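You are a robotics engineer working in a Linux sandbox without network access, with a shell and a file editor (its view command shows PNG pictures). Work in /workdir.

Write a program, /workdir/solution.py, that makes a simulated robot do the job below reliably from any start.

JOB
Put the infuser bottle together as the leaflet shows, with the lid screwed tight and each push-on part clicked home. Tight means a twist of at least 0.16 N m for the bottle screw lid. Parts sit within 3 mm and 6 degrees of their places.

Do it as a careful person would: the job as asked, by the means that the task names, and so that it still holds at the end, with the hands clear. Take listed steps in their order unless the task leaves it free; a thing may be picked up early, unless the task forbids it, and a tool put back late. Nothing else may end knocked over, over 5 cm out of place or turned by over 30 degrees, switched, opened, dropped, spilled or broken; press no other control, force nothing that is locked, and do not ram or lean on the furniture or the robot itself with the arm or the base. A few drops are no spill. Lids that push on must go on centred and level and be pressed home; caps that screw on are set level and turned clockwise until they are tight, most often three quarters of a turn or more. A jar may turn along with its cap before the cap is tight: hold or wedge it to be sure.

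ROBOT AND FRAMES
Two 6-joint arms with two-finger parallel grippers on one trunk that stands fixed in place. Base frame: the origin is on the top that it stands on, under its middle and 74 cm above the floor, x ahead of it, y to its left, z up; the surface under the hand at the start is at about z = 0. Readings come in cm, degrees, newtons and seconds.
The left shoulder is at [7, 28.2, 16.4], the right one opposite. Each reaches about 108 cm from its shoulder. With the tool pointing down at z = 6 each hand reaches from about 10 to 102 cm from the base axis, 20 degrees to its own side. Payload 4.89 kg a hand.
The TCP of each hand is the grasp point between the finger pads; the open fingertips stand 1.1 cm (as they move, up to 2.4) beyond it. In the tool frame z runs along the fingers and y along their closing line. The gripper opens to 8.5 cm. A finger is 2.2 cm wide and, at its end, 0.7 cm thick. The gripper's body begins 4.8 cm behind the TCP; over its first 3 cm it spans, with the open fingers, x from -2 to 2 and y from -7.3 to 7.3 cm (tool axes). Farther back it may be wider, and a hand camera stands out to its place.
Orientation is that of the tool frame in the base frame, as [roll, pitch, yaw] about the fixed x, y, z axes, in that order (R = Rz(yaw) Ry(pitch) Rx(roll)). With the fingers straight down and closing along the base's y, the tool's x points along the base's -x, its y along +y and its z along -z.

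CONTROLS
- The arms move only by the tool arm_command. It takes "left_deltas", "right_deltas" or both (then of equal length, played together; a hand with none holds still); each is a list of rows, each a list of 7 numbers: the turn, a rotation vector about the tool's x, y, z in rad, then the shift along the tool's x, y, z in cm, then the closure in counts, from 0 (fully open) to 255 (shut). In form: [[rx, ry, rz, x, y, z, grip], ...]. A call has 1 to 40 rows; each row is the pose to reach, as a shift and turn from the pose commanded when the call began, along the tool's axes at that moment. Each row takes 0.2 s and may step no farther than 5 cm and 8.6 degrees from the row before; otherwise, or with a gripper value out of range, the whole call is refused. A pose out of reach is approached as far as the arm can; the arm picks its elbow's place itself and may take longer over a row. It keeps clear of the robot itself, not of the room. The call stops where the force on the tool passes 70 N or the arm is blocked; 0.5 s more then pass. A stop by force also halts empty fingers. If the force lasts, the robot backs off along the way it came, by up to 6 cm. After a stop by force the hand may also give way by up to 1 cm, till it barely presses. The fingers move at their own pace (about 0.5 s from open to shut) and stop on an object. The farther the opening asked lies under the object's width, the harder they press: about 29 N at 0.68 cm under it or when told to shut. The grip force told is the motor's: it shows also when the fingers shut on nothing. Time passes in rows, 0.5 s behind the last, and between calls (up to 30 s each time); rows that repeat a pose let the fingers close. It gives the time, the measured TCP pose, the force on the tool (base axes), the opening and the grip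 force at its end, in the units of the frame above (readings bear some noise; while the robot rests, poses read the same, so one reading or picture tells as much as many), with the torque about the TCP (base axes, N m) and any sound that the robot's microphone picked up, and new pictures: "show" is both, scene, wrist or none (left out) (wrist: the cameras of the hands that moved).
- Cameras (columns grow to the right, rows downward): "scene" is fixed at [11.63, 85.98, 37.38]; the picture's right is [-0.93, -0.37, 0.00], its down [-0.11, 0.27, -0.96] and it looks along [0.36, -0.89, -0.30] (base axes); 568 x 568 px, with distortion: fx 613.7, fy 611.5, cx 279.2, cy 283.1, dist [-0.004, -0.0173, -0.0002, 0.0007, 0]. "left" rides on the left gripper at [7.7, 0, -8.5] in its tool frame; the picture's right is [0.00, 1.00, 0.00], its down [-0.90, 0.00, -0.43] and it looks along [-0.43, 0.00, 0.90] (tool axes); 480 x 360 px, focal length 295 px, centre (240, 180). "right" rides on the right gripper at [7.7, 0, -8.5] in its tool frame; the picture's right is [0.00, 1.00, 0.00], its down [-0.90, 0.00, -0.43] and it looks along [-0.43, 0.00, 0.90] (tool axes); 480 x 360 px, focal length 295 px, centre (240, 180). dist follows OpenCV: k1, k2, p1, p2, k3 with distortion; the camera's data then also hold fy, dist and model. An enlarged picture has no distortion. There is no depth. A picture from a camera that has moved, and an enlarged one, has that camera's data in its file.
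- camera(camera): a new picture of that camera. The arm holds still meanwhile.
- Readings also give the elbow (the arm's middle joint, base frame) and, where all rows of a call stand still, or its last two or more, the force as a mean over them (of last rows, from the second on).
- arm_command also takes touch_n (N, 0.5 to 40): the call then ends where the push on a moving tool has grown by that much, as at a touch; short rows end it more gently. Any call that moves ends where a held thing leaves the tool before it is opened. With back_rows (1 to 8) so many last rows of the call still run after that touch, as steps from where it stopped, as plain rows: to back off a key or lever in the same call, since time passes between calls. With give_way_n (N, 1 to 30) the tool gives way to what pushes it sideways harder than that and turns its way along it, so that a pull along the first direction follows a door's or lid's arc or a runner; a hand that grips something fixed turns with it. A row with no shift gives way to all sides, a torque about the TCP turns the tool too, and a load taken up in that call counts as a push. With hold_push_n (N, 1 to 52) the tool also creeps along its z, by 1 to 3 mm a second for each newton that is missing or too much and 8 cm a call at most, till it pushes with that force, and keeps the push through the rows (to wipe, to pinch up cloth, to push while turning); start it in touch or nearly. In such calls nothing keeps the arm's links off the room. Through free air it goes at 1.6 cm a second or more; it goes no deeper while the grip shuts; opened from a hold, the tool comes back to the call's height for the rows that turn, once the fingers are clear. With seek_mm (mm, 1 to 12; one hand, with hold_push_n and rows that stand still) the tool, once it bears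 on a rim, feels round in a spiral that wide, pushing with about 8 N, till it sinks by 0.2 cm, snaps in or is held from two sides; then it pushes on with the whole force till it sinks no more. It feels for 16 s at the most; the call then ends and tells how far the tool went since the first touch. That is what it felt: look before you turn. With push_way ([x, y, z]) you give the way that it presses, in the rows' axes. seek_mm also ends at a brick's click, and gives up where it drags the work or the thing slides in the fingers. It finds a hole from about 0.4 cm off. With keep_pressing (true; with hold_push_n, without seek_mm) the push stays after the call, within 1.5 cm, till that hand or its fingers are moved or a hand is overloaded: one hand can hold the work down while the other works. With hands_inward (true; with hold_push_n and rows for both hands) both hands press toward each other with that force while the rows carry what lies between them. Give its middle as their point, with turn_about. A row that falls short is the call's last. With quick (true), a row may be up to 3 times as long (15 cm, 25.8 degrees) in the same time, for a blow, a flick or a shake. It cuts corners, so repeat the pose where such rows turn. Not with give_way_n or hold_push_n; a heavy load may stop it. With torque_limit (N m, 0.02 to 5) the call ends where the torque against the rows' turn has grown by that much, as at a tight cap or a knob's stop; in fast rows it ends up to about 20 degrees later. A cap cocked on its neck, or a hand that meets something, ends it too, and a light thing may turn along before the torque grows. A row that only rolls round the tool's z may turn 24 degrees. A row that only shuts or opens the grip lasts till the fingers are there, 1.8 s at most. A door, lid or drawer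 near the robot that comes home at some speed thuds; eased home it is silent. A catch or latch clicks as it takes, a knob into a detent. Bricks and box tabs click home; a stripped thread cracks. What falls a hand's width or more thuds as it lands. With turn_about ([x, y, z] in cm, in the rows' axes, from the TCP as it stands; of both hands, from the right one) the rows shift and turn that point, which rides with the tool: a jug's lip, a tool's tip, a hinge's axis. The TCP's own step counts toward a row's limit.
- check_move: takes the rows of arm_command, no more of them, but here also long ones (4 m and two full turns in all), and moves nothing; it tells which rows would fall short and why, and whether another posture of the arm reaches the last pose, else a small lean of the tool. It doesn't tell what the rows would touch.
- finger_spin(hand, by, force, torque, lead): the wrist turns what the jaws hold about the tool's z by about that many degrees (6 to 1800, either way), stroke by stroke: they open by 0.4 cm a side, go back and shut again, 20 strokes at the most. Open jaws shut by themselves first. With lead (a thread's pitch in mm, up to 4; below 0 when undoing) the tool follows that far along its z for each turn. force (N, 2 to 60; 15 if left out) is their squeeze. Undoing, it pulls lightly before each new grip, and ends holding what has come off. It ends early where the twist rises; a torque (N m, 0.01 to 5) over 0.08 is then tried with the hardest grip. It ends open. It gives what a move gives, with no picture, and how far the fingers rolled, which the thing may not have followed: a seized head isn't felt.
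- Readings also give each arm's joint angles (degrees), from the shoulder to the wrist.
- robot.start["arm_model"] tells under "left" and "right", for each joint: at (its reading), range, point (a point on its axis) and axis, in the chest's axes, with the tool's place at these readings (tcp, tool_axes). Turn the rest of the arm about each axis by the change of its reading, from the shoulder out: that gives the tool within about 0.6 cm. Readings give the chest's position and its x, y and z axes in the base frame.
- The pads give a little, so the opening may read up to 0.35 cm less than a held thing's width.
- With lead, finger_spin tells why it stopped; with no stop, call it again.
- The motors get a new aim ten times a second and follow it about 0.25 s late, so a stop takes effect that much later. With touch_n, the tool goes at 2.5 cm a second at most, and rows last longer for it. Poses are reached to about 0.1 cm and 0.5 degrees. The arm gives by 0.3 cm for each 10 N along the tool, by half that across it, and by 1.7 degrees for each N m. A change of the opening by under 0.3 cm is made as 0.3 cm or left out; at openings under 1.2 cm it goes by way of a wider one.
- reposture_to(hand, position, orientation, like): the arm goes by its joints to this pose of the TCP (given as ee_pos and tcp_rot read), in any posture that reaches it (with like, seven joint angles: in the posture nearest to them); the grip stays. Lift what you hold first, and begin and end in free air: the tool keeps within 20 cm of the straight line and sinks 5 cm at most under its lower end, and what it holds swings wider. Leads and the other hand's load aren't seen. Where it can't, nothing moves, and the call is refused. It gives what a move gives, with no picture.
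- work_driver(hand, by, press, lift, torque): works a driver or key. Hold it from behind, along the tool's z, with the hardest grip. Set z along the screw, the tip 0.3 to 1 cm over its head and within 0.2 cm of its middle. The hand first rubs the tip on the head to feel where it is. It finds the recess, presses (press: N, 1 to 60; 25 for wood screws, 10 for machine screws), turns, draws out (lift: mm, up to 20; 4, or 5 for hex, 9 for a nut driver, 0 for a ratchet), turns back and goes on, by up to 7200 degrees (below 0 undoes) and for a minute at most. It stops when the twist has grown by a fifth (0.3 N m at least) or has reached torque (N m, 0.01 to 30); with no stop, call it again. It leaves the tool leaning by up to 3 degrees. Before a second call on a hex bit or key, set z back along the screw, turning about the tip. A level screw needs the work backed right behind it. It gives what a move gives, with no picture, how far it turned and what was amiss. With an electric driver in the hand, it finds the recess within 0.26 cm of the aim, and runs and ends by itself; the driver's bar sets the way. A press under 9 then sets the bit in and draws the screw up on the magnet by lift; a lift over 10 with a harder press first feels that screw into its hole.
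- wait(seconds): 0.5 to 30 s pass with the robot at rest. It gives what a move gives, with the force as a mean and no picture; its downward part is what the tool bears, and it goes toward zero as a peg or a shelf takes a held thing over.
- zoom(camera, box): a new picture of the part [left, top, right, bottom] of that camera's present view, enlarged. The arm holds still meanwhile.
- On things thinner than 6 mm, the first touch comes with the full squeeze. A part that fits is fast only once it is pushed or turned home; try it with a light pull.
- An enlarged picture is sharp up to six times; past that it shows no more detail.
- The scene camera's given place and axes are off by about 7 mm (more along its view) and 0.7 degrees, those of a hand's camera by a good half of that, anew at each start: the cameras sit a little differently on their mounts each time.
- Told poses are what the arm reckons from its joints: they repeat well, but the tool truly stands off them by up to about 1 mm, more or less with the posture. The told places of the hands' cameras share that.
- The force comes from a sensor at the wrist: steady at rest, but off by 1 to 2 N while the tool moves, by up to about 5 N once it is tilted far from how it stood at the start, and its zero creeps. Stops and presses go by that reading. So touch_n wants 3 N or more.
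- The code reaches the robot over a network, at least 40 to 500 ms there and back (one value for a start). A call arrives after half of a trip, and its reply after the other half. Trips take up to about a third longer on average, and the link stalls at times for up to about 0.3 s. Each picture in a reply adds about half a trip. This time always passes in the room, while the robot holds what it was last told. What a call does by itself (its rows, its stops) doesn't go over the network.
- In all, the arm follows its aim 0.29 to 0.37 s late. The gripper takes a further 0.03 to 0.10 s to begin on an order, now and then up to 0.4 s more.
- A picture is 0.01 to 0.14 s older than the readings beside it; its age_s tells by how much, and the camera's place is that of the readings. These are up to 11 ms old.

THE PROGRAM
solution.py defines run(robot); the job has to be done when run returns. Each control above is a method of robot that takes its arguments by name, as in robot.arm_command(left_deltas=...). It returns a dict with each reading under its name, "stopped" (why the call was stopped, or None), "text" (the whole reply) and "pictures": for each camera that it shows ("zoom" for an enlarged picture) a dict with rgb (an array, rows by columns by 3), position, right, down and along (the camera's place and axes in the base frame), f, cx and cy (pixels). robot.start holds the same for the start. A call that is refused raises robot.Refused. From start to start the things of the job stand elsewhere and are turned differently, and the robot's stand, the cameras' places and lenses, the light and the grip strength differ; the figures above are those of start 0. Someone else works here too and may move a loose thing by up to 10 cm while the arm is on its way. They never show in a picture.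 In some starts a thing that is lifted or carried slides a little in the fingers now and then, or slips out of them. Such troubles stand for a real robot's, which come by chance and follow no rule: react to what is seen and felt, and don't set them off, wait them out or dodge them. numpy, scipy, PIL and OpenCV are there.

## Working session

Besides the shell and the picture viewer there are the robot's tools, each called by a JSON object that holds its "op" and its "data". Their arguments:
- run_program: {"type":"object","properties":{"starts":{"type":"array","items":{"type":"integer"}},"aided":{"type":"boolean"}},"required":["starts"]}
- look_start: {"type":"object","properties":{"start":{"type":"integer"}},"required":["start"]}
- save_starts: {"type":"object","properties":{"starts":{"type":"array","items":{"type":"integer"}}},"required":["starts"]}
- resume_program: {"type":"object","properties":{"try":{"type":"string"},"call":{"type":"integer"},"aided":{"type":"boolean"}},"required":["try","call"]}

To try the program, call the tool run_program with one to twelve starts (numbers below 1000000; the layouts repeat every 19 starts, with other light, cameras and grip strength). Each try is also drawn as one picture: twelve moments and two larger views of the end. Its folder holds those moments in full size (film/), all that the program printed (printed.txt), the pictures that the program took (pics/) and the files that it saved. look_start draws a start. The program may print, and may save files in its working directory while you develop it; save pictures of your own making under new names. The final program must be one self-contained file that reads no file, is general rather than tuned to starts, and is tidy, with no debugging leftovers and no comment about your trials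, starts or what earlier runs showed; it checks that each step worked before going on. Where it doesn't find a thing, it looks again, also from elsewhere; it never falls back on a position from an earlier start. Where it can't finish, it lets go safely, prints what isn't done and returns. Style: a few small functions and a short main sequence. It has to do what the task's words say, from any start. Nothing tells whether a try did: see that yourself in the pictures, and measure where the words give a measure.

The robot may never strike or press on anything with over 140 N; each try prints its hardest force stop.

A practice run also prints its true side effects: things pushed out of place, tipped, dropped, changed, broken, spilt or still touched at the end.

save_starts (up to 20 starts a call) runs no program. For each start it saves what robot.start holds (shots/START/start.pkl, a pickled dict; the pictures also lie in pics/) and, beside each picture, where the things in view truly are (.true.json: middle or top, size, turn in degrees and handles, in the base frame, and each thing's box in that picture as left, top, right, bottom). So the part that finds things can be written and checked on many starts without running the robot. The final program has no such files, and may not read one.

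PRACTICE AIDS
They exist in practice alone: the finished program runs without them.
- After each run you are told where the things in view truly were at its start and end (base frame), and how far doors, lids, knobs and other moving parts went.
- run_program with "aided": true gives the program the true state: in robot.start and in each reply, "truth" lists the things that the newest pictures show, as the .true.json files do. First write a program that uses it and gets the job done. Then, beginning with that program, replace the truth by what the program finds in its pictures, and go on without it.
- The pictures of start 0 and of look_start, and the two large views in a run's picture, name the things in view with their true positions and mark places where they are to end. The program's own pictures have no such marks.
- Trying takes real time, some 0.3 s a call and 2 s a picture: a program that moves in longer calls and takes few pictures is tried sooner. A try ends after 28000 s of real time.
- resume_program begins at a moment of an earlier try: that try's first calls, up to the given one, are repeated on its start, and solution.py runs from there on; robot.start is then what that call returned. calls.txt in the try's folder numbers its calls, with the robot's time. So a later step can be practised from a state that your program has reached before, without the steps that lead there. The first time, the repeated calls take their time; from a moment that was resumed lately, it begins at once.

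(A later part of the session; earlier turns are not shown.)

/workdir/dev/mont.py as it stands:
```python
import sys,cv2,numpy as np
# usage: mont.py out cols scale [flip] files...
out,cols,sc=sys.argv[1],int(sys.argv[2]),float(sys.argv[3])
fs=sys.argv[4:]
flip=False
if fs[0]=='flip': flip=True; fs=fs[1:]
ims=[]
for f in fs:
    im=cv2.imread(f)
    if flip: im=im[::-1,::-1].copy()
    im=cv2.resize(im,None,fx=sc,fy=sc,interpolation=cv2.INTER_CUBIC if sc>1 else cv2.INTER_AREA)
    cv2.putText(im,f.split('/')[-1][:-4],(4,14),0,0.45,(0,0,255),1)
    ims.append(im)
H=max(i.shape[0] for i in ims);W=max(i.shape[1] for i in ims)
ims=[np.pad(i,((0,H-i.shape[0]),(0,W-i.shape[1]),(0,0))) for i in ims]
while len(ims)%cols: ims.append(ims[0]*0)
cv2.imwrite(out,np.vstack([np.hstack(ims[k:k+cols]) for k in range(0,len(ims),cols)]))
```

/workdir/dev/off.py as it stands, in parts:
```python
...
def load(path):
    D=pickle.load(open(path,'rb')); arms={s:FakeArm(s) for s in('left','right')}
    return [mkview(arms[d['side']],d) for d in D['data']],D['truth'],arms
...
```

{"op": "run_program", "data": {"starts": [144,145,146,147,148,149,150,151,152,153,154,155], "aided": false}}

```text
start 144: the program ran to its end; ended at 925 s after 684 calls; force stops 0; side effects: none; picture: runs/061_start144/film.png
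truly, at the start (base frame, cm): grip sleeve middle [48.7, -4.1, 3.4], turned -178.0 degrees; carry loop middle [29.0, 32.2, 2.0], turned -90.0 degrees; infuser basket middle [45.5, 34.5, 5.8], turned 38.0 degrees; ice stick middle [52.1, -11.3, 4.8], turned 20.0 degrees; seal ring middle [29.0, -8.0, 2.0], turned -90.0 degrees; bottle body middle [32.5, 12.8, 3.5], turned 141.0 degrees; ice stick stopper middle [49.4, -20.9, 1.9], turned -174.0 degrees; strainer middle [37.5, -8.0, 2.6], turned -90.0 degrees; bottle screw lid middle [50.0, 6.2, 3.3], turned 62.0 degrees; spout cap middle [35.5, -14.8, 2.1], turned 105.0 degrees; purple stock tumbler middle [68.0, -42.5, 4.5], turned 90.0 degrees; red stock tumbler middle [67.5, -51.0, 4.5], turned 90.0 degrees; bottle leaflet middle [64.8, 4.0, 13.3], turned -90.0 degrees; bottle work board middle [37.5, 4.0, 1.1], turned -90.0 degrees; bottle boot middle [33.5, 4.0, 2.1], turned -90.0 degrees
truly, at the end (base frame, cm): grip sleeve middle [33.6, 4.1, 5.8], turned -167.0 degrees; carry loop middle [33.6, 2.6, 14.4], turned -90.0 degrees; infuser basket middle [33.7, 4.0, 12.7], turned -4.0 degrees; ice stick middle [33.8, 4.0, 12.1], turned 46.0 degrees; bottle body middle [33.6, 4.1, 8.8], turned -151.0 degrees; bottle screw lid middle [33.6, 4.1, 17.2], turned -160.0 degrees; drinking spout middle [33.6, 4.1, 20.3], turned -35.0 degrees; spout cap middle [33.6, 4.1, 21.0], turned 120.0 degrees; purple stock tumbler middle [68.0, -42.5, 4.5], turned 90.0 degrees; red stock tumbler middle [67.5, -51.0, 4.5], turned 90.0 degrees; yellow stock tumbler middle [68.5, 50.5, 4.5], turned 90.0 degrees
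the bottle is assembled

start 145: the program ran to its end; ended at 1152 s after 834 calls; force stops 0; side effects: none; picture: runs/061_start145/film.png
truly, at the start (base frame, cm): grip sleeve middle [35.7, -22.2, 3.4], turned -47.0 degrees; carry loop middle [19.0, 17.2, 2.0], turned -90.0 degrees; infuser basket middle [29.6, 15.3, 5.8], turned -157.0 degrees; ice stick middle [32.7, -4.5, 4.8], turned 176.0 degrees; seal ring middle [19.0, -23.0, 2.0], turned -90.0 degrees; bottle body middle [38.3, 10.2, 3.5], turned 69.0 degrees; ice stick stopper middle [22.4, -43.2, 1.9], turned -148.0 degrees; strainer middle [27.5, -23.0, 2.6], turned -90.0 degrees; bottle screw lid middle [29.0, -31.9, 3.3], turned 152.0 degrees; spout cap middle [33.4, -12.6, 2.1], turned -16.0 degrees; bottle leaflet middle [54.8, -12.7, 13.3], turned -90.0 degrees; bottle work board middle [27.5, -11.0, 1.1], turned -90.0 degrees; bottle boot middle [23.5, -11.0, 2.1], turned -90.0 degrees; purple stock tumbler middle [58.0, -57.5, 4.5], turned 90.0 degrees; red stock tumbler middle [57.5, -66.0, 4.5], turned 90.0 degrees
truly, at the end (base frame, cm): grip sleeve middle [23.5, -10.9, 5.8], turned -17.0 degrees; carry loop middle [23.5, -12.4, 14.4], turned -91.0 degrees; infuser basket middle [23.6, -10.9, 12.7], turned 173.0 degrees; bottle body middle [23.6, -10.9, 8.8], turned 2.0 degrees; bottle screw lid middle [23.6, -10.9, 17.2], turned -70.0 degrees; drinking spout middle [23.6, -10.9, 20.3], turned 82.0 degrees; spout cap middle [23.6, -10.9, 21.0], turned -1.0 degrees; purple stock tumbler middle [58.0, -57.5, 4.5], turned 90.0 degrees; red stock tumbler middle [57.5, -66.0, 4.5], turned 90.0 degrees; bottle leaflet middle [54.8, -12.7, 13.3], turned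 -90.0 degrees
the bottle is assembled

start 146: the program ran to its end; ended at 1019 s after 716 calls; force stops 0; side effects: none; picture: runs/061_start146/film.png
truly, at the start (base frame, cm): grip sleeve middle [27.8, 2.5, 3.4], turned 88.0 degrees; carry loop middle [24.0, 22.2, 2.0], turned -90.0 degrees; infuser basket middle [40.0, 29.3, 5.8], turned -73.0 degrees; ice stick middle [37.2, -13.7, 4.8], turned -24.0 degrees; seal ring middle [24.0, -18.0, 2.0], turned -90.0 degrees; bottle body middle [43.6, -12.6, 3.5], turned 124.0 degrees; ice stick stopper middle [43.2, -30.5, 1.9], turned 124.0 degrees; strainer middle [32.5, -18.0, 2.6], turned -90.0 degrees; bottle screw lid middle [43.7, -22.9, 3.3], turned -32.0 degrees; drinking spout middle [15.7, -31.5, 1.4], turned -82.0 degrees; spout cap middle [37.4, -21.8, 2.1], turned -90.0 degrees; bottle leaflet middle [59.8, -6.0, 13.3], turned -90.0 degrees; purple stock tumbler middle [63.0, -52.5, 4.5], turned 90.0 degrees; red stock tumbler middle [62.5, -61.0, 4.5], turned 90.0 degrees; yellow stock tumbler middle [63.5, 40.5, 4.5], turned 90.0 degrees; bottle work board middle [32.5, -6.0, 1.1], turned -90.0 degrees
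truly, at the end (base frame, cm): grip sleeve middle [28.8, -6.0, 5.8], turned 79.0 degrees; carry loop middle [28.7, -7.4, 14.4], turned -92.0 degrees; infuser basket middle [28.8, -6.0, 12.7], turned -120.0 degrees; ice stick middle [28.9, -6.0, 12.1], turned -16.0 degrees; bottle body middle [28.8, -6.0, 8.8], turned 149.0 degrees; bottle screw lid middle [28.8, -6.0, 17.2], turned 169.0 degrees; drinking spout middle [28.8, -6.0, 20.3], turned -160.0 degrees; spout cap middle [28.8, -6.0, 21.0], turned -60.0 degrees; blue stock tumbler middle [53.5, 47.5, 4.5], turned 90.0 degrees; green stock tumbler middle [62.0, 49.0, 4.5], turned 90.0 degrees; yellow stock tumbler middle [63.5, 40.5, 4.5], turned 90.0 degrees; purple stock tumbler middle [63.0, -52.5, 4.5], turned 90.0 degrees; red stock tumbler middle [62.5, -61.0, 4.5], turned 90.0 degrees; bottle leaflet middle [59.8, -6.0, 13.3], turned -90.0 degrees
the bottle is assembled

start 147: the program ran to its end; ended at 1193 s after 677 calls; force stops 0; side effects: none; picture: runs/061_start147/film.png
truly, at the start (base frame, cm): grip sleeve middle [47.8, 2.9, 3.4], turned -131.0 degrees; carry loop middle [29.0, 27.2, 2.0], turned -90.0 degrees; infuser basket middle [39.3, 34.0, 5.8], turned 85.0 degrees; ice stick middle [47.7, 18.3, 4.8], turned -56.0 degrees; seal ring middle [29.0, -13.0, 2.0], turned -90.0 degrees; bottle body middle [32.0, 17.9, 3.5], turned 166.0 degrees; ice stick stopper middle [40.0, -32.9, 1.9], turned 96.0 degrees; strainer middle [37.5, -13.0, 2.6], turned -90.0 degrees; bottle screw lid middle [47.2, -19.1, 3.3], turned 26.0 degrees; drinking spout middle [30.5, -31.3, 2.3], turned -8.0 degrees; spout cap middle [34.3, -19.1, 2.1], turned -157.0 degrees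; bottle leaflet middle [64.8, -1.0, 13.3], turned -90.0 degrees; purple stock tumbler middle [68.0, -47.5, 4.5], turned 90.0 degrees; bottle work board middle [37.5, -1.0, 1.1], turned -90.0 degrees; bottle boot middle [33.5, -1.0, 2.1], turned -90.0 degrees; red stock tumbler middle [67.5, -56.0, 4.5], turned 90.0 degrees
truly, at the end (base frame, cm): grip sleeve middle [33.6, -1.0, 5.8], turned -150.0 degrees; carry loop middle [33.6, -2.5, 14.4], turned -90.0 degrees; infuser basket middle [33.6, -0.9, 12.7], turned 40.0 degrees; ice stick middle [33.7, -0.9, 12.1], turned -85.0 degrees; bottle body middle [33.6, -1.0, 8.8], turned -149.0 degrees; bottle screw lid middle [33.6, -1.0, 17.2], turned -147.0 degrees; drinking spout middle [33.6, -1.0, 20.3], turned 36.0 degrees; spout cap middle [33.6, -1.0, 21.0], turned -126.0 degrees; blue stock tumbler middle [58.5, 52.5, 4.5], turned 90.0 degrees; yellow stock tumbler middle [68.5, 45.5, 4.5], turned 90.0 degrees; purple stock tumbler middle [68.0, -47.5, 4.5], turned 90.0 degrees; green stock tumbler middle [67.0, 54.0, 4.5], turned 90.0 degrees; red stock tumbler middle [67.5, -56.0, 4.5], turned 90.0 degrees
the bottle is assembled

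start 148: the program ran to its end; ended at 1431 s after 749 calls; force stops 0; side effects: none; picture: runs/061_start148/film.png
truly, at the start (base frame, cm): grip sleeve middle [49.9, -12.1, 3.4], turned 166.0 degrees; carry loop middle [29.0, 17.2, 2.0], turned -90.0 degrees; infuser basket middle [40.9, 23.8, 5.8], turned 168.0 degrees; ice stick middle [31.4, 3.7, 4.8], turned 30.0 degrees; seal ring middle [29.0, -23.0, 2.0], turned -90.0 degrees; bottle body middle [42.6, 11.2, 3.5], turned 174.0 degrees; ice stick stopper middle [33.7, -47.5, 1.9], turned -30.0 degrees; strainer middle [37.5, -23.0, 2.6], turned -90.0 degrees; bottle screw lid middle [44.5, -21.1, 3.3], turned 87.0 degrees; drinking spout middle [25.0, -8.1, 2.3], turned 140.0 degrees; spout cap middle [39.9, -11.7, 2.1], turned -110.0 degrees; bottle leaflet middle [65.2, -9.9, 13.3], turned -89.0 degrees; purple stock tumbler middle [68.0, -57.5, 4.5], turned 90.0 degrees; red stock tumbler middle [67.5, -66.0, 4.5], turned 90.0 degrees; bottle work board middle [37.5, -11.0, 1.1], turned -90.0 degrees; bottle boot middle [33.5, -11.0, 2.1], turned -90.0 degrees
truly, at the end (base frame, cm): grip sleeve middle [33.8, -11.0, 5.8], turned 165.0 degrees; carry loop middle [33.8, -12.5, 14.4], turned -89.0 degrees; infuser basket middle [33.8, -11.0, 12.7], turned 123.0 degrees; ice stick middle [33.8, -10.9, 12.1], turned 15.0 degrees; bottle body middle [33.8, -10.9, 8.8], turned 145.0 degrees; bottle screw lid middle [33.8, -10.9, 17.2], turned -88.0 degrees; drinking spout middle [33.8, -11.0, 20.3], turned 126.0 degrees; spout cap middle [33.8, -11.0, 21.0], turned -10.0 degrees; blue stock tumbler middle [58.5, 42.5, 4.5], turned 90.0 degrees; yellow stock tumbler middle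 [68.5, 35.5, 4.5], turned 90.0 degrees; purple stock tumbler middle [68.0, -57.5, 4.5], turned 90.0 degrees; red stock tumbler middle [67.5, -66.0, 4.5], turned 90.0 degrees; bottle boot middle [33.8, -10.9, 2.1], turned -89.0 degrees; bottle work board middle [37.5, -11.0, 1.1], turned -90.0 degrees; bottle leaflet middle [65.2, -9.9, 13.3], turned -89.0 degrees
the bottle is assembled

start 149: the program ran to its end; ended at 966 s after 666 calls; force stops 0; side effects: none; picture: runs/061_start149/film.png
truly, at the start (base frame, cm): grip sleeve middle [32.0, 6.5, 3.4], turned -166.0 degrees; carry loop middle [29.0, 17.2, 2.0], turned -90.0 degrees; infuser basket middle [32.5, 25.6, 5.8], turned 162.0 degrees; ice stick middle [47.0, -21.8, 4.8], turned 49.0 degrees; seal ring middle [29.0, -23.0, 2.0], turned -90.0 degrees; bottle body middle [46.0, 10.0, 8.4], turned -90.0 degrees; ice stick stopper middle [40.6, -48.5, 1.9], turned -151.0 degrees; strainer middle [37.5, -23.0, 2.6], turned -90.0 degrees; bottle screw lid middle [44.4, -32.8, 3.3], turned -72.0 degrees; drinking spout middle [19.6, -22.5, 1.4], turned 73.0 degrees; spout cap middle [47.5, -4.9, 2.1], turned -50.0 degrees; purple stock tumbler middle [68.0, -57.5, 4.5], turned 90.0 degrees; red stock tumbler middle [67.5, -66.0, 4.5], turned 90.0 degrees; bottle leaflet middle [64.8, -12.6, 13.3], turned -90.0 degrees; bottle work board middle [37.5, -11.0, 1.1], turned -90.0 degrees; bottle boot middle [33.5, -11.0, 2.1], turned -90.0 degrees
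truly, at the end (base frame, cm): grip sleeve middle [33.6, -10.9, 5.8], turned 162.0 degrees; carry loop middle [33.7, -12.4, 14.4], turned -91.0 degrees; infuser basket middle [33.8, -10.9, 12.7], turned 116.0 degrees; ice stick middle [33.8, -10.8, 12.1], turned 66.0 degrees; bottle body middle [33.7, -10.9, 8.8], turned -122.0 degrees; bottle screw lid middle [33.7, -10.9, 17.2], turned 101.0 degrees; drinking spout middle [33.7, -10.9, 20.3], turned 175.0 degrees; spout cap middle [33.7, -10.9, 21.0], turned -51.0 degrees; blue stock tumbler middle [58.5, 42.5, 4.5], turned 90.0 degrees; green stock tumbler middle [67.0, 44.0, 4.5], turned 90.0 degrees; yellow stock tumbler middle [68.5, 35.5, 4.5], turned 90.0 degrees; purple stock tumbler middle [68.0, -57.5, 4.5], turned 90.0 degrees; bottle leaflet middle [64.8, -12.6, 13.3], turned -90.0 degrees; red stock tumbler middle [67.5, -66.0, 4.5], turned 90.0 degrees; bottle boot middle [33.7, -10.9, 2.1], turned -92.0 degrees; bottle work board middle [37.5, -11.0, 1.1], turned -90.0 degrees
the bottle is assembled

start 150: the program ran to its end; ended at 1023 s after 669 calls; force stops 0; side effects: none; picture: runs/061_start150/film.png
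truly, at the start (base frame, cm): grip sleeve middle [42.7, -3.0, 3.4], turned 97.0 degrees; carry loop middle [29.0, 17.2, 2.0], turned -90.0 degrees; infuser basket middle [51.8, 18.4, 5.8], turned -142.0 degrees; ice stick middle [50.9, -32.2, 4.8], turned 160.0 degrees; seal ring middle [29.0, -23.0, 2.0], turned -90.0 degrees; bottle body middle [44.9, -13.6, 3.5], turned -50.0 degrees; ice stick stopper middle [36.7, -34.1, 1.9], turned -81.0 degrees; strainer middle [37.5, -23.0, 2.6], turned -90.0 degrees; bottle screw lid middle [44.4, 6.7, 3.3], turned -133.0 degrees; drinking spout middle [27.1, 0.7, 2.3], turned 44.0 degrees; spout cap middle [31.2, -27.9, 2.1], turned -9.0 degrees; bottle leaflet middle [64.8, -9.7, 13.3], turned -91.0 degrees; purple stock tumbler middle [68.0, -57.5, 4.5], turned 90.0 degrees; yellow stock tumbler middle [68.5, 35.5, 4.5], turned 90.0 degrees; red stock tumbler middle [67.5, -66.0, 4.5], turned 90.0 degrees; blue stock tumbler middle [58.5, 42.5, 4.5], turned 90.0 degrees
truly, at the end (base frame, cm): grip sleeve middle [33.5, -10.9, 5.8], turned 73.0 degrees; carry loop middle [33.6, -12.4, 14.4], turned -89.0 degrees; infuser basket middle [33.5, -10.9, 12.7], turned 170.0 degrees; ice stick middle [33.6, -11.0, 12.1], turned -166.0 degrees; bottle body middle [33.6, -10.9, 8.8], turned -102.0 degrees; bottle screw lid middle [33.6, -10.9, 17.2], turned -6.0 degrees; drinking spout middle [33.6, -10.9, 20.3], turned 44.0 degrees; spout cap middle [33.6, -10.9, 21.0], turned 21.0 degrees; blue stock tumbler middle [58.5, 42.5, 4.5], turned 90.0 degrees; green stock tumbler middle [67.0, 44.0, 4.5], turned 90.0 degrees; yellow stock tumbler middle [68.5, 35.5, 4.5], turned 90.0 degrees; purple stock tumbler middle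 [68.0, -57.5, 4.5], turned 90.0 degrees; red stock tumbler middle [67.5, -66.0, 4.5], turned 90.0 degrees; bottle boot middle [33.6, -10.9, 2.1], turned -90.0 degrees; bottle work board middle [37.5, -11.0, 1.1], turned -90.0 degrees; bottle leaflet middle [64.8, -9.7, 13.3], turned -91.0 degrees
the bottle is assembled

start 151: the program ran to its end; ended at 1189 s after 827 calls; force stops 0; side effects: none; picture: runs/061_start151/film.png
truly, at the start (base frame, cm): grip sleeve middle [31.2, 6.1, 3.4], turned 28.0 degrees; carry loop middle [19.0, 22.2, 2.0], turned -90.0 degrees; infuser basket middle [30.3, 38.2, 2.1], turned 0.0 degrees; ice stick middle [39.1, -3.6, 4.8], turned 67.0 degrees; seal ring middle [19.0, -18.0, 2.0], turned -90.0 degrees; bottle body middle [40.3, 6.7, 3.5], turned 121.0 degrees; strainer middle [27.5, -18.0, 2.6], turned -90.0 degrees; bottle screw lid middle [35.0, -24.4, 3.3], turned 166.0 degrees; spout cap middle [35.6, -10.9, 2.1], turned -176.0 degrees; purple stock tumbler middle [58.0, -52.5, 4.5], turned 90.0 degrees; bottle leaflet middle [54.9, -5.0, 13.3], turned -90.0 degrees; red stock tumbler middle [57.5, -61.0, 4.5], turned 90.0 degrees; yellow stock tumbler middle [58.5, 40.5, 4.5], turned 90.0 degrees; bottle work board middle [27.5, -6.0, 1.1], turned -90.0 degrees
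truly, at the end (base frame, cm): grip sleeve middle [23.7, -6.0, 5.8], turned 18.0 degrees; carry loop middle [23.7, -7.6, 14.4], turned -91.0 degrees; infuser basket middle [23.8, -6.1, 12.7], turned -137.0 degrees; bottle body middle [23.7, -6.1, 8.8], turned 16.0 degrees; bottle screw lid middle [23.7, -6.1, 17.2], turned 25.0 degrees; drinking spout middle [23.7, -6.1, 20.3], turned 144.0 degrees; spout cap middle [23.7, -6.1, 21.0], turned -161.0 degrees; blue stock tumbler middle [48.5, 47.5, 4.5], turned 90.0 degrees; yellow stock tumbler middle [58.5, 40.5, 4.5], turned 90.0 degrees; green stock tumbler middle [57.0, 49.0, 4.5], turned 90.0 degrees; purple stock tumbler middle [58.0, -52.5, 4.5], turned 90.0 degrees; red stock tumbler middle [57.5, -61.0, 4.5], turned 90.0 degrees; bottle leaflet middle [54.9, -5.0, 13.3], turned -90.0 degrees
the ice stick slipped out of the fingers
the bottle is assembled

start 152: the program ran to its end; ended at 955 s after 667 calls; force stops 0; side effects: none; picture: runs/061_start152/film.png
truly, at the start (base frame, cm): grip sleeve middle [47.1, 25.8, 3.4], turned -168.0 degrees; carry loop middle [29.0, 32.2, 2.0], turned -90.0 degrees; infuser basket middle [37.8, 38.6, 5.8], turned -131.0 degrees; ice stick middle [39.4, 4.9, 4.8], turned 3.0 degrees; seal ring middle [29.0, -8.0, 2.0], turned -90.0 degrees; bottle body middle [45.5, 6.7, 3.5], turned 65.0 degrees; ice stick stopper middle [42.8, -22.3, 1.9], turned -136.0 degrees; strainer middle [37.5, -8.0, 2.6], turned -90.0 degrees; bottle screw lid middle [48.2, -4.0, 3.3], turned -3.0 degrees; drinking spout middle [20.6, -13.9, 1.4], turned 101.0 degrees; spout cap middle [46.1, -17.6, 2.1], turned 38.0 degrees; bottle leaflet middle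 [64.5, 5.1, 13.3], turned -89.0 degrees; bottle work board middle [37.5, 4.0, 1.1], turned -90.0 degrees; bottle boot middle [33.5, 4.0, 2.1], turned -90.0 degrees; purple stock tumbler middle [68.0, -42.5, 4.5], turned 90.0 degrees; yellow stock tumbler middle [68.5, 50.5, 4.5], turned 90.0 degrees
truly, at the end (base frame, cm): grip sleeve middle [33.8, 4.1, 5.8], turned 157.0 degrees; carry loop middle [33.7, 2.6, 14.4], turned -90.0 degrees; infuser basket middle [33.8, 4.0, 12.7], turned 170.0 degrees; ice stick middle [33.9, 4.0, 12.1], turned 6.0 degrees; bottle body middle [33.7, 4.1, 8.8], turned -5.0 degrees; bottle screw lid middle [33.7, 4.1, 17.2], turned 170.0 degrees; drinking spout middle [33.7, 4.1, 20.3], turned 99.0 degrees; spout cap middle [33.7, 4.1, 21.0], turned 68.0 degrees; purple stock tumbler middle [68.0, -42.5, 4.5], turned 90.0 degrees; red stock tumbler middle [67.5, -51.0, 4.5], turned 90.0 degrees; yellow stock tumbler middle [68.5, 50.5, 4.5], turned 90.0 degrees; green stock tumbler middle [67.0, 59.0, 4.5], turned 90.0 degrees
the bottle is assembled

start 153: the program ran to its end; ended at 1191 s after 796 calls; force stops 0; side effects: none; picture: runs/061_start153/film.png
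truly, at the start (base frame, cm): grip sleeve middle [27.6, 16.0, 3.4], turned 158.0 degrees; carry loop middle [19.0, 27.2, 2.0], turned -90.0 degrees; infuser basket middle [30.7, 43.8, 2.0], turned -168.0 degrees; ice stick middle [40.4, 10.7, 4.8], turned -111.0 degrees; seal ring middle [19.0, -13.0, 2.0], turned -90.0 degrees; bottle body middle [30.7, 0.9, 3.5], turned -131.0 degrees; ice stick stopper middle [37.7, -30.6, 1.9], turned -66.0 degrees; strainer middle [27.5, -13.0, 2.6], turned -90.0 degrees; bottle screw lid middle [36.6, -21.9, 3.3], turned -142.0 degrees; spout cap middle [41.0, -0.4, 2.1], turned 136.0 degrees; bottle leaflet middle [54.2, 0.4, 13.3], turned -91.0 degrees; yellow stock tumbler middle [58.5, 45.5, 4.5], turned 90.0 degrees; purple stock tumbler middle [58.0, -47.5, 4.5], turned 90.0 degrees; blue stock tumbler middle [48.5, 52.5, 4.5], turned 90.0 degrees; green stock tumbler middle [57.0, 54.0, 4.5], turned 90.0 degrees; red stock tumbler middle [57.5, -56.0, 4.5], turned 90.0 degrees
truly, at the end (base frame, cm): grip sleeve middle [23.6, -1.0, 5.8], turned 126.0 degrees; carry loop middle [23.6, -2.4, 14.4], turned -90.0 degrees; infuser basket middle [23.5, -1.0, 12.7], turned 173.0 degrees; ice stick middle [23.4, -0.7, 12.1], turned -146.0 degrees; bottle body middle [23.6, -0.9, 8.8], turned 36.0 degrees; bottle screw lid middle [23.6, -0.9, 17.2], turned 47.0 degrees; drinking spout middle [23.6, -0.9, 20.3], turned 4.0 degrees; spout cap middle [23.6, -0.9, 21.0], turned 121.0 degrees; blue stock tumbler middle [48.5, 52.5, 4.5], turned 90.0 degrees; purple stock tumbler middle [58.0, -47.5, 4.5], turned 90.0 degrees; yellow stock tumbler middle [58.5, 45.5, 4.5], turned 90.0 degrees; green stock tumbler middle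 [57.0, 54.0, 4.5], turned 90.0 degrees; red stock tumbler middle [57.5, -56.0, 4.5], turned 90.0 degrees
the bottle is assembled

start 154: the program ran to its end; ended at 1128 s after 798 calls; force stops 0; side effects: none; picture: runs/061_start154/film.png
truly, at the start (base frame, cm): grip sleeve middle [28.4, 21.4, 3.4], turned -37.0 degrees; carry loop middle [19.0, 32.2, 2.0], turned -90.0 degrees; infuser basket middle [49.0, 32.7, 2.0], turned -85.0 degrees; ice stick middle [40.3, 14.1, 4.8], turned 61.0 degrees; seal ring middle [19.0, -8.0, 2.0], turned -90.0 degrees; bottle body middle [39.2, 22.6, 3.5], turned 163.0 degrees; ice stick stopper middle [30.4, -19.8, 1.9], turned 143.0 degrees; strainer middle [27.5, -8.0, 2.6], turned -90.0 degrees; bottle screw lid middle [38.8, 7.5, 3.3], turned 59.0 degrees; spout cap middle [40.3, -5.4, 2.1], turned 171.0 degrees; bottle leaflet middle [54.8, 4.0, 13.3], turned -90.0 degrees; yellow stock tumbler middle [58.5, 50.5, 4.5], turned 90.0 degrees; blue stock tumbler middle [48.5, 57.5, 4.5], turned 90.0 degrees; purple stock tumbler middle [58.0, -42.5, 4.5], turned 90.0 degrees; green stock tumbler middle [57.0, 59.0, 4.5], turned 90.0 degrees; bottle work board middle [27.5, 4.0, 1.1], turned -90.0 degrees
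truly, at the end (base frame, cm): grip sleeve middle [23.5, 4.2, 5.8], turned -76.0 degrees; carry loop middle [23.5, 2.7, 14.4], turned -88.0 degrees; infuser basket middle [23.5, 4.2, 12.7], turned -79.0 degrees; ice stick middle [23.6, 4.4, 12.1], turned 33.0 degrees; bottle body middle [23.5, 4.2, 8.8], turned 37.0 degrees; bottle screw lid middle [23.5, 4.2, 17.2], turned -174.0 degrees; drinking spout middle [23.5, 4.2, 20.3], turned -170.0 degrees; spout cap middle [23.5, 4.2, 21.0], turned -173.0 degrees; purple stock tumbler middle [58.0, -42.5, 4.5], turned 90.0 degrees; red stock tumbler middle [57.5, -51.0, 4.5], turned 90.0 degrees; blue stock tumbler middle [48.5, 57.5, 4.5], turned 90.0 degrees; yellow stock tumbler middle [58.5, 50.5, 4.5], turned 90.0 degrees; green stock tumbler middle [57.0, 59.0, 4.5], turned 90.0 degrees; bottle leaflet middle [54.8, 4.0, 13.3], turned -90.0 degrees
the bottle is assembled

start 155: the program ran to its end; ended at 1145 s after 744 calls; force stops 0; side effects: none; picture: runs/061_start155/film.png
truly, at the start (base frame, cm): grip sleeve middle [20.6, -0.3, 3.4], turned 175.0 degrees; carry loop middle [19.0, 17.2, 2.0], turned -90.0 degrees; infuser basket middle [34.6, 24.3, 5.8], turned -124.0 degrees; ice stick middle [35.5, -10.8, 4.8], turned -114.0 degrees; seal ring middle [19.0, -23.0, 2.0], turned -90.0 degrees; bottle body middle [34.0, 5.3, 3.5], turned 0.0 degrees; ice stick stopper middle [35.4, -37.0, 1.9], turned 18.0 degrees; strainer middle [27.5, -23.0, 2.6], turned -90.0 degrees; bottle screw lid middle [38.6, -20.3, 3.3], turned -180.0 degrees; spout cap middle [32.4, -30.3, 2.1], turned 125.0 degrees; bottle leaflet middle [54.3, -7.2, 13.3], turned -91.0 degrees; bottle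 work board middle [27.5, -11.0, 1.1], turned -90.0 degrees; purple stock tumbler middle [58.0, -57.5, 4.5], turned 90.0 degrees; bottle boot middle [23.5, -11.0, 2.1], turned -90.0 degrees; red stock tumbler middle [57.5, -66.0, 4.5], turned 90.0 degrees
truly, at the end (base frame, cm): grip sleeve middle [23.6, -11.0, 5.8], turned 171.0 degrees; carry loop middle [23.5, -12.5, 14.4], turned -89.0 degrees; infuser basket middle [23.6, -11.0, 12.7], turned -169.0 degrees; ice stick middle [23.5, -11.2, 12.1], turned -105.0 degrees; bottle body middle [23.5, -11.0, 8.8], turned 8.0 degrees; bottle screw lid middle [23.5, -11.0, 17.2], turned 17.0 degrees; drinking spout middle [23.5, -11.0, 20.3], turned 156.0 degrees; spout cap middle [23.5, -11.0, 21.0], turned 170.0 degrees; purple stock tumbler middle [58.0, -57.5, 4.5], turned 90.0 degrees; red stock tumbler middle [57.5, -66.0, 4.5], turned 90.0 degrees; bottle leaflet middle [54.4, -7.2, 13.3], turned -91.0 degrees
the bottle is assembled
```

```bash
cd /workdir; cmp solution.py /tmp/final_061.py && echo "solution.py is the version just run"; cat runs/061_start*/printed.txt | sort | uniq -c; python - <<'EOF'
import cv2,numpy as np,glob,os,json
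ims=[]
for s in range(144,156):
    im=cv2.imread(f'/workdir/runs/061_start{s}/film.png')[600:1000,120:520].copy()
    cv2.putText(im,str(s),(330,20),0,0.7,(0,0,255),2); ims.append(im)
cv2.imwrite('/tmp/ends.png',np.vstack([np.hstack(ims[k:k+4]) for k in (0,4,8)]))
# pictures of start 153 that look down into the bottle after the ice stick went in
R='/workdir/runs/061_start153/pics/'
out=[]
for f in sorted(glob.glob(R+'*_zoom.json'),key=lambda f:int(os.path.basename(f)[:-10])):
    d=json.load(open(f)); v=np.array([23.55,-0.95,16.5])-d['position']; z=v@d['along']
    u=np.array([v@d['right'],v@d['down']])*d['f']/z+[d['cx'],d['cy']]
    if z>0 and 60<u[0]<420 and 40<u[1]<320 and d['f']/z>25: out.append(f[:-5]+'.png')
print([os.path.basename(f) for f in out]); open('/tmp/l153.txt','w').write(' '.join(out[-32:-8]))
EOF
python dev/mont.py /tmp/m153.png 6 0.52 $(cat /tmp/l153.txt)
```

```text
solution.py is the version just run
     12 the bottle is assembled
      1 the ice stick slipped out of the fingers
['086_zoom.png', '148_zoom.png', '191_zoom.png', '194_zoom.png', '197_zoom.png', '198_zoom.png', '238_zoom.png', '241_zoom.png', '244_zoom.png', '258_zoom.png', '261_zoom.png', '262_zoom.png', '329_zoom.png', '332_zoom.png', '335_zoom.png', '352_zoom.png', '355_zoom.png', '374_zoom.png', '377_zoom.png', '380_zoom.png', '381_zoom.png', '398_zoom.png', '401_zoom.png', '405_zoom.png', '408_zoom.png', '423_zoom.png', '426_zoom.png', '459_zoom.png', '463_zoom.png', '466_zoom.png', '467_zoom.png', '488_zoom.png', '491_zoom.png', '505_zoom.png', '508_zoom.png', '532_zoom.png', '535_zoom.png', '538_zoom.png', '539_zoom.png', '574_zoom.png', '578_zoom.png', '581_zoom.png', '582_zoom.png', '645_zoom.png', '648_zoom.png', '651_zoom.png', '652_zoom.png', '785_zoom.png', '788_zoom.png',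 '791_zoom.png', '824_zoom.png', '827_zoom.png', '830_zoom.png', '844_zoom.png', '848_zoom.png']
```

View /tmp/ends.png

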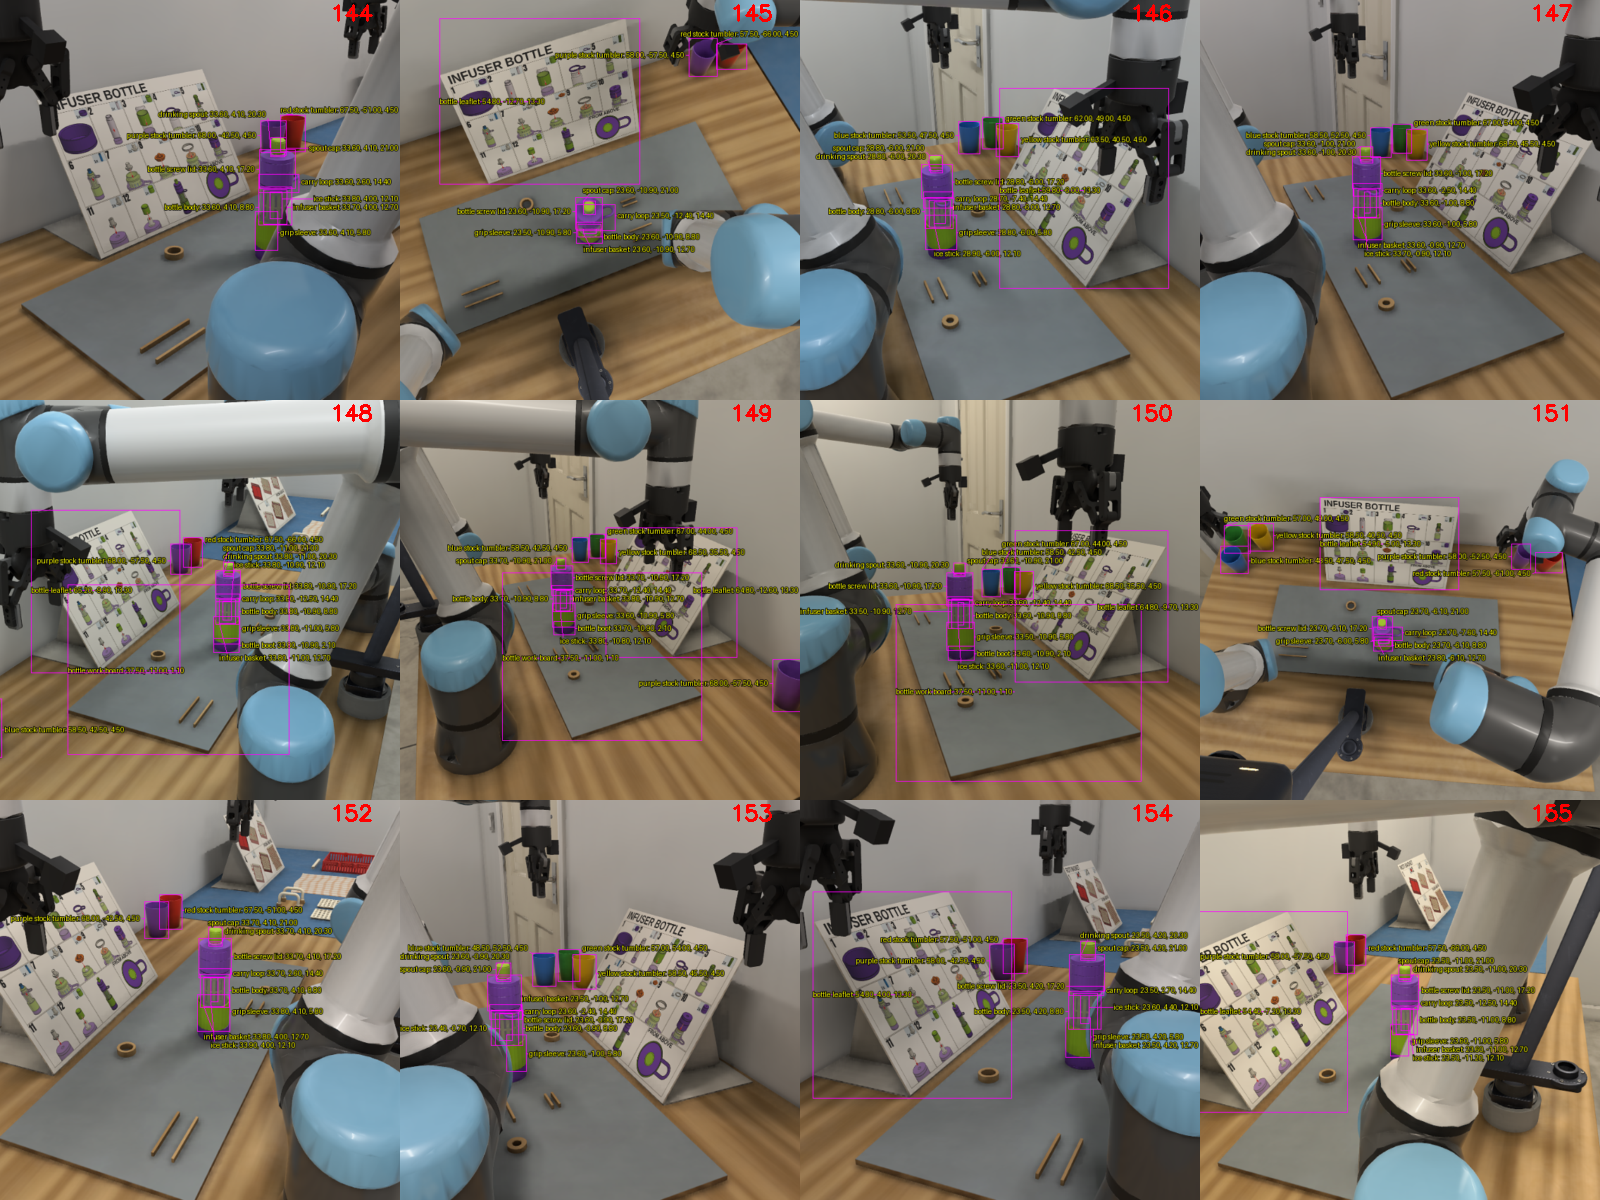

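View /tmp/m153.png

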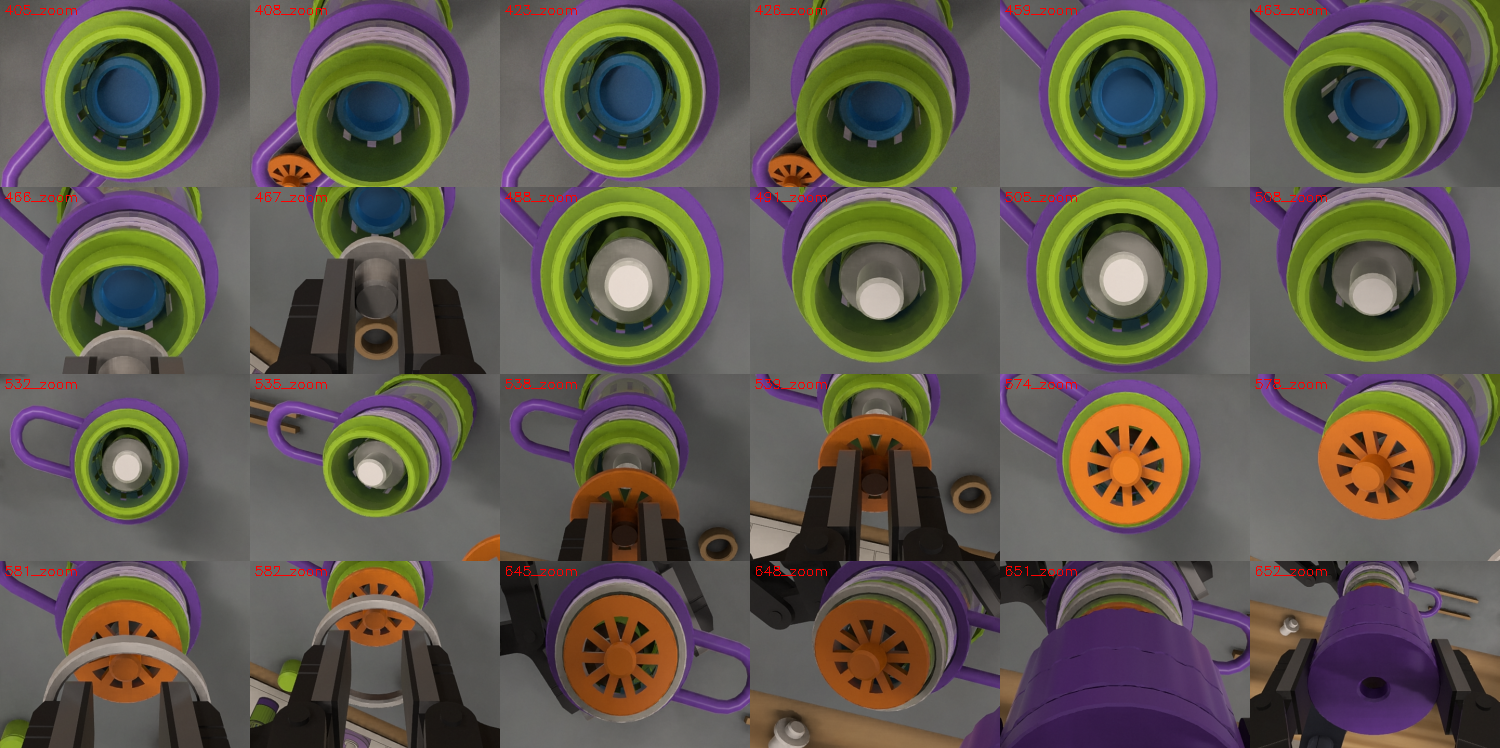

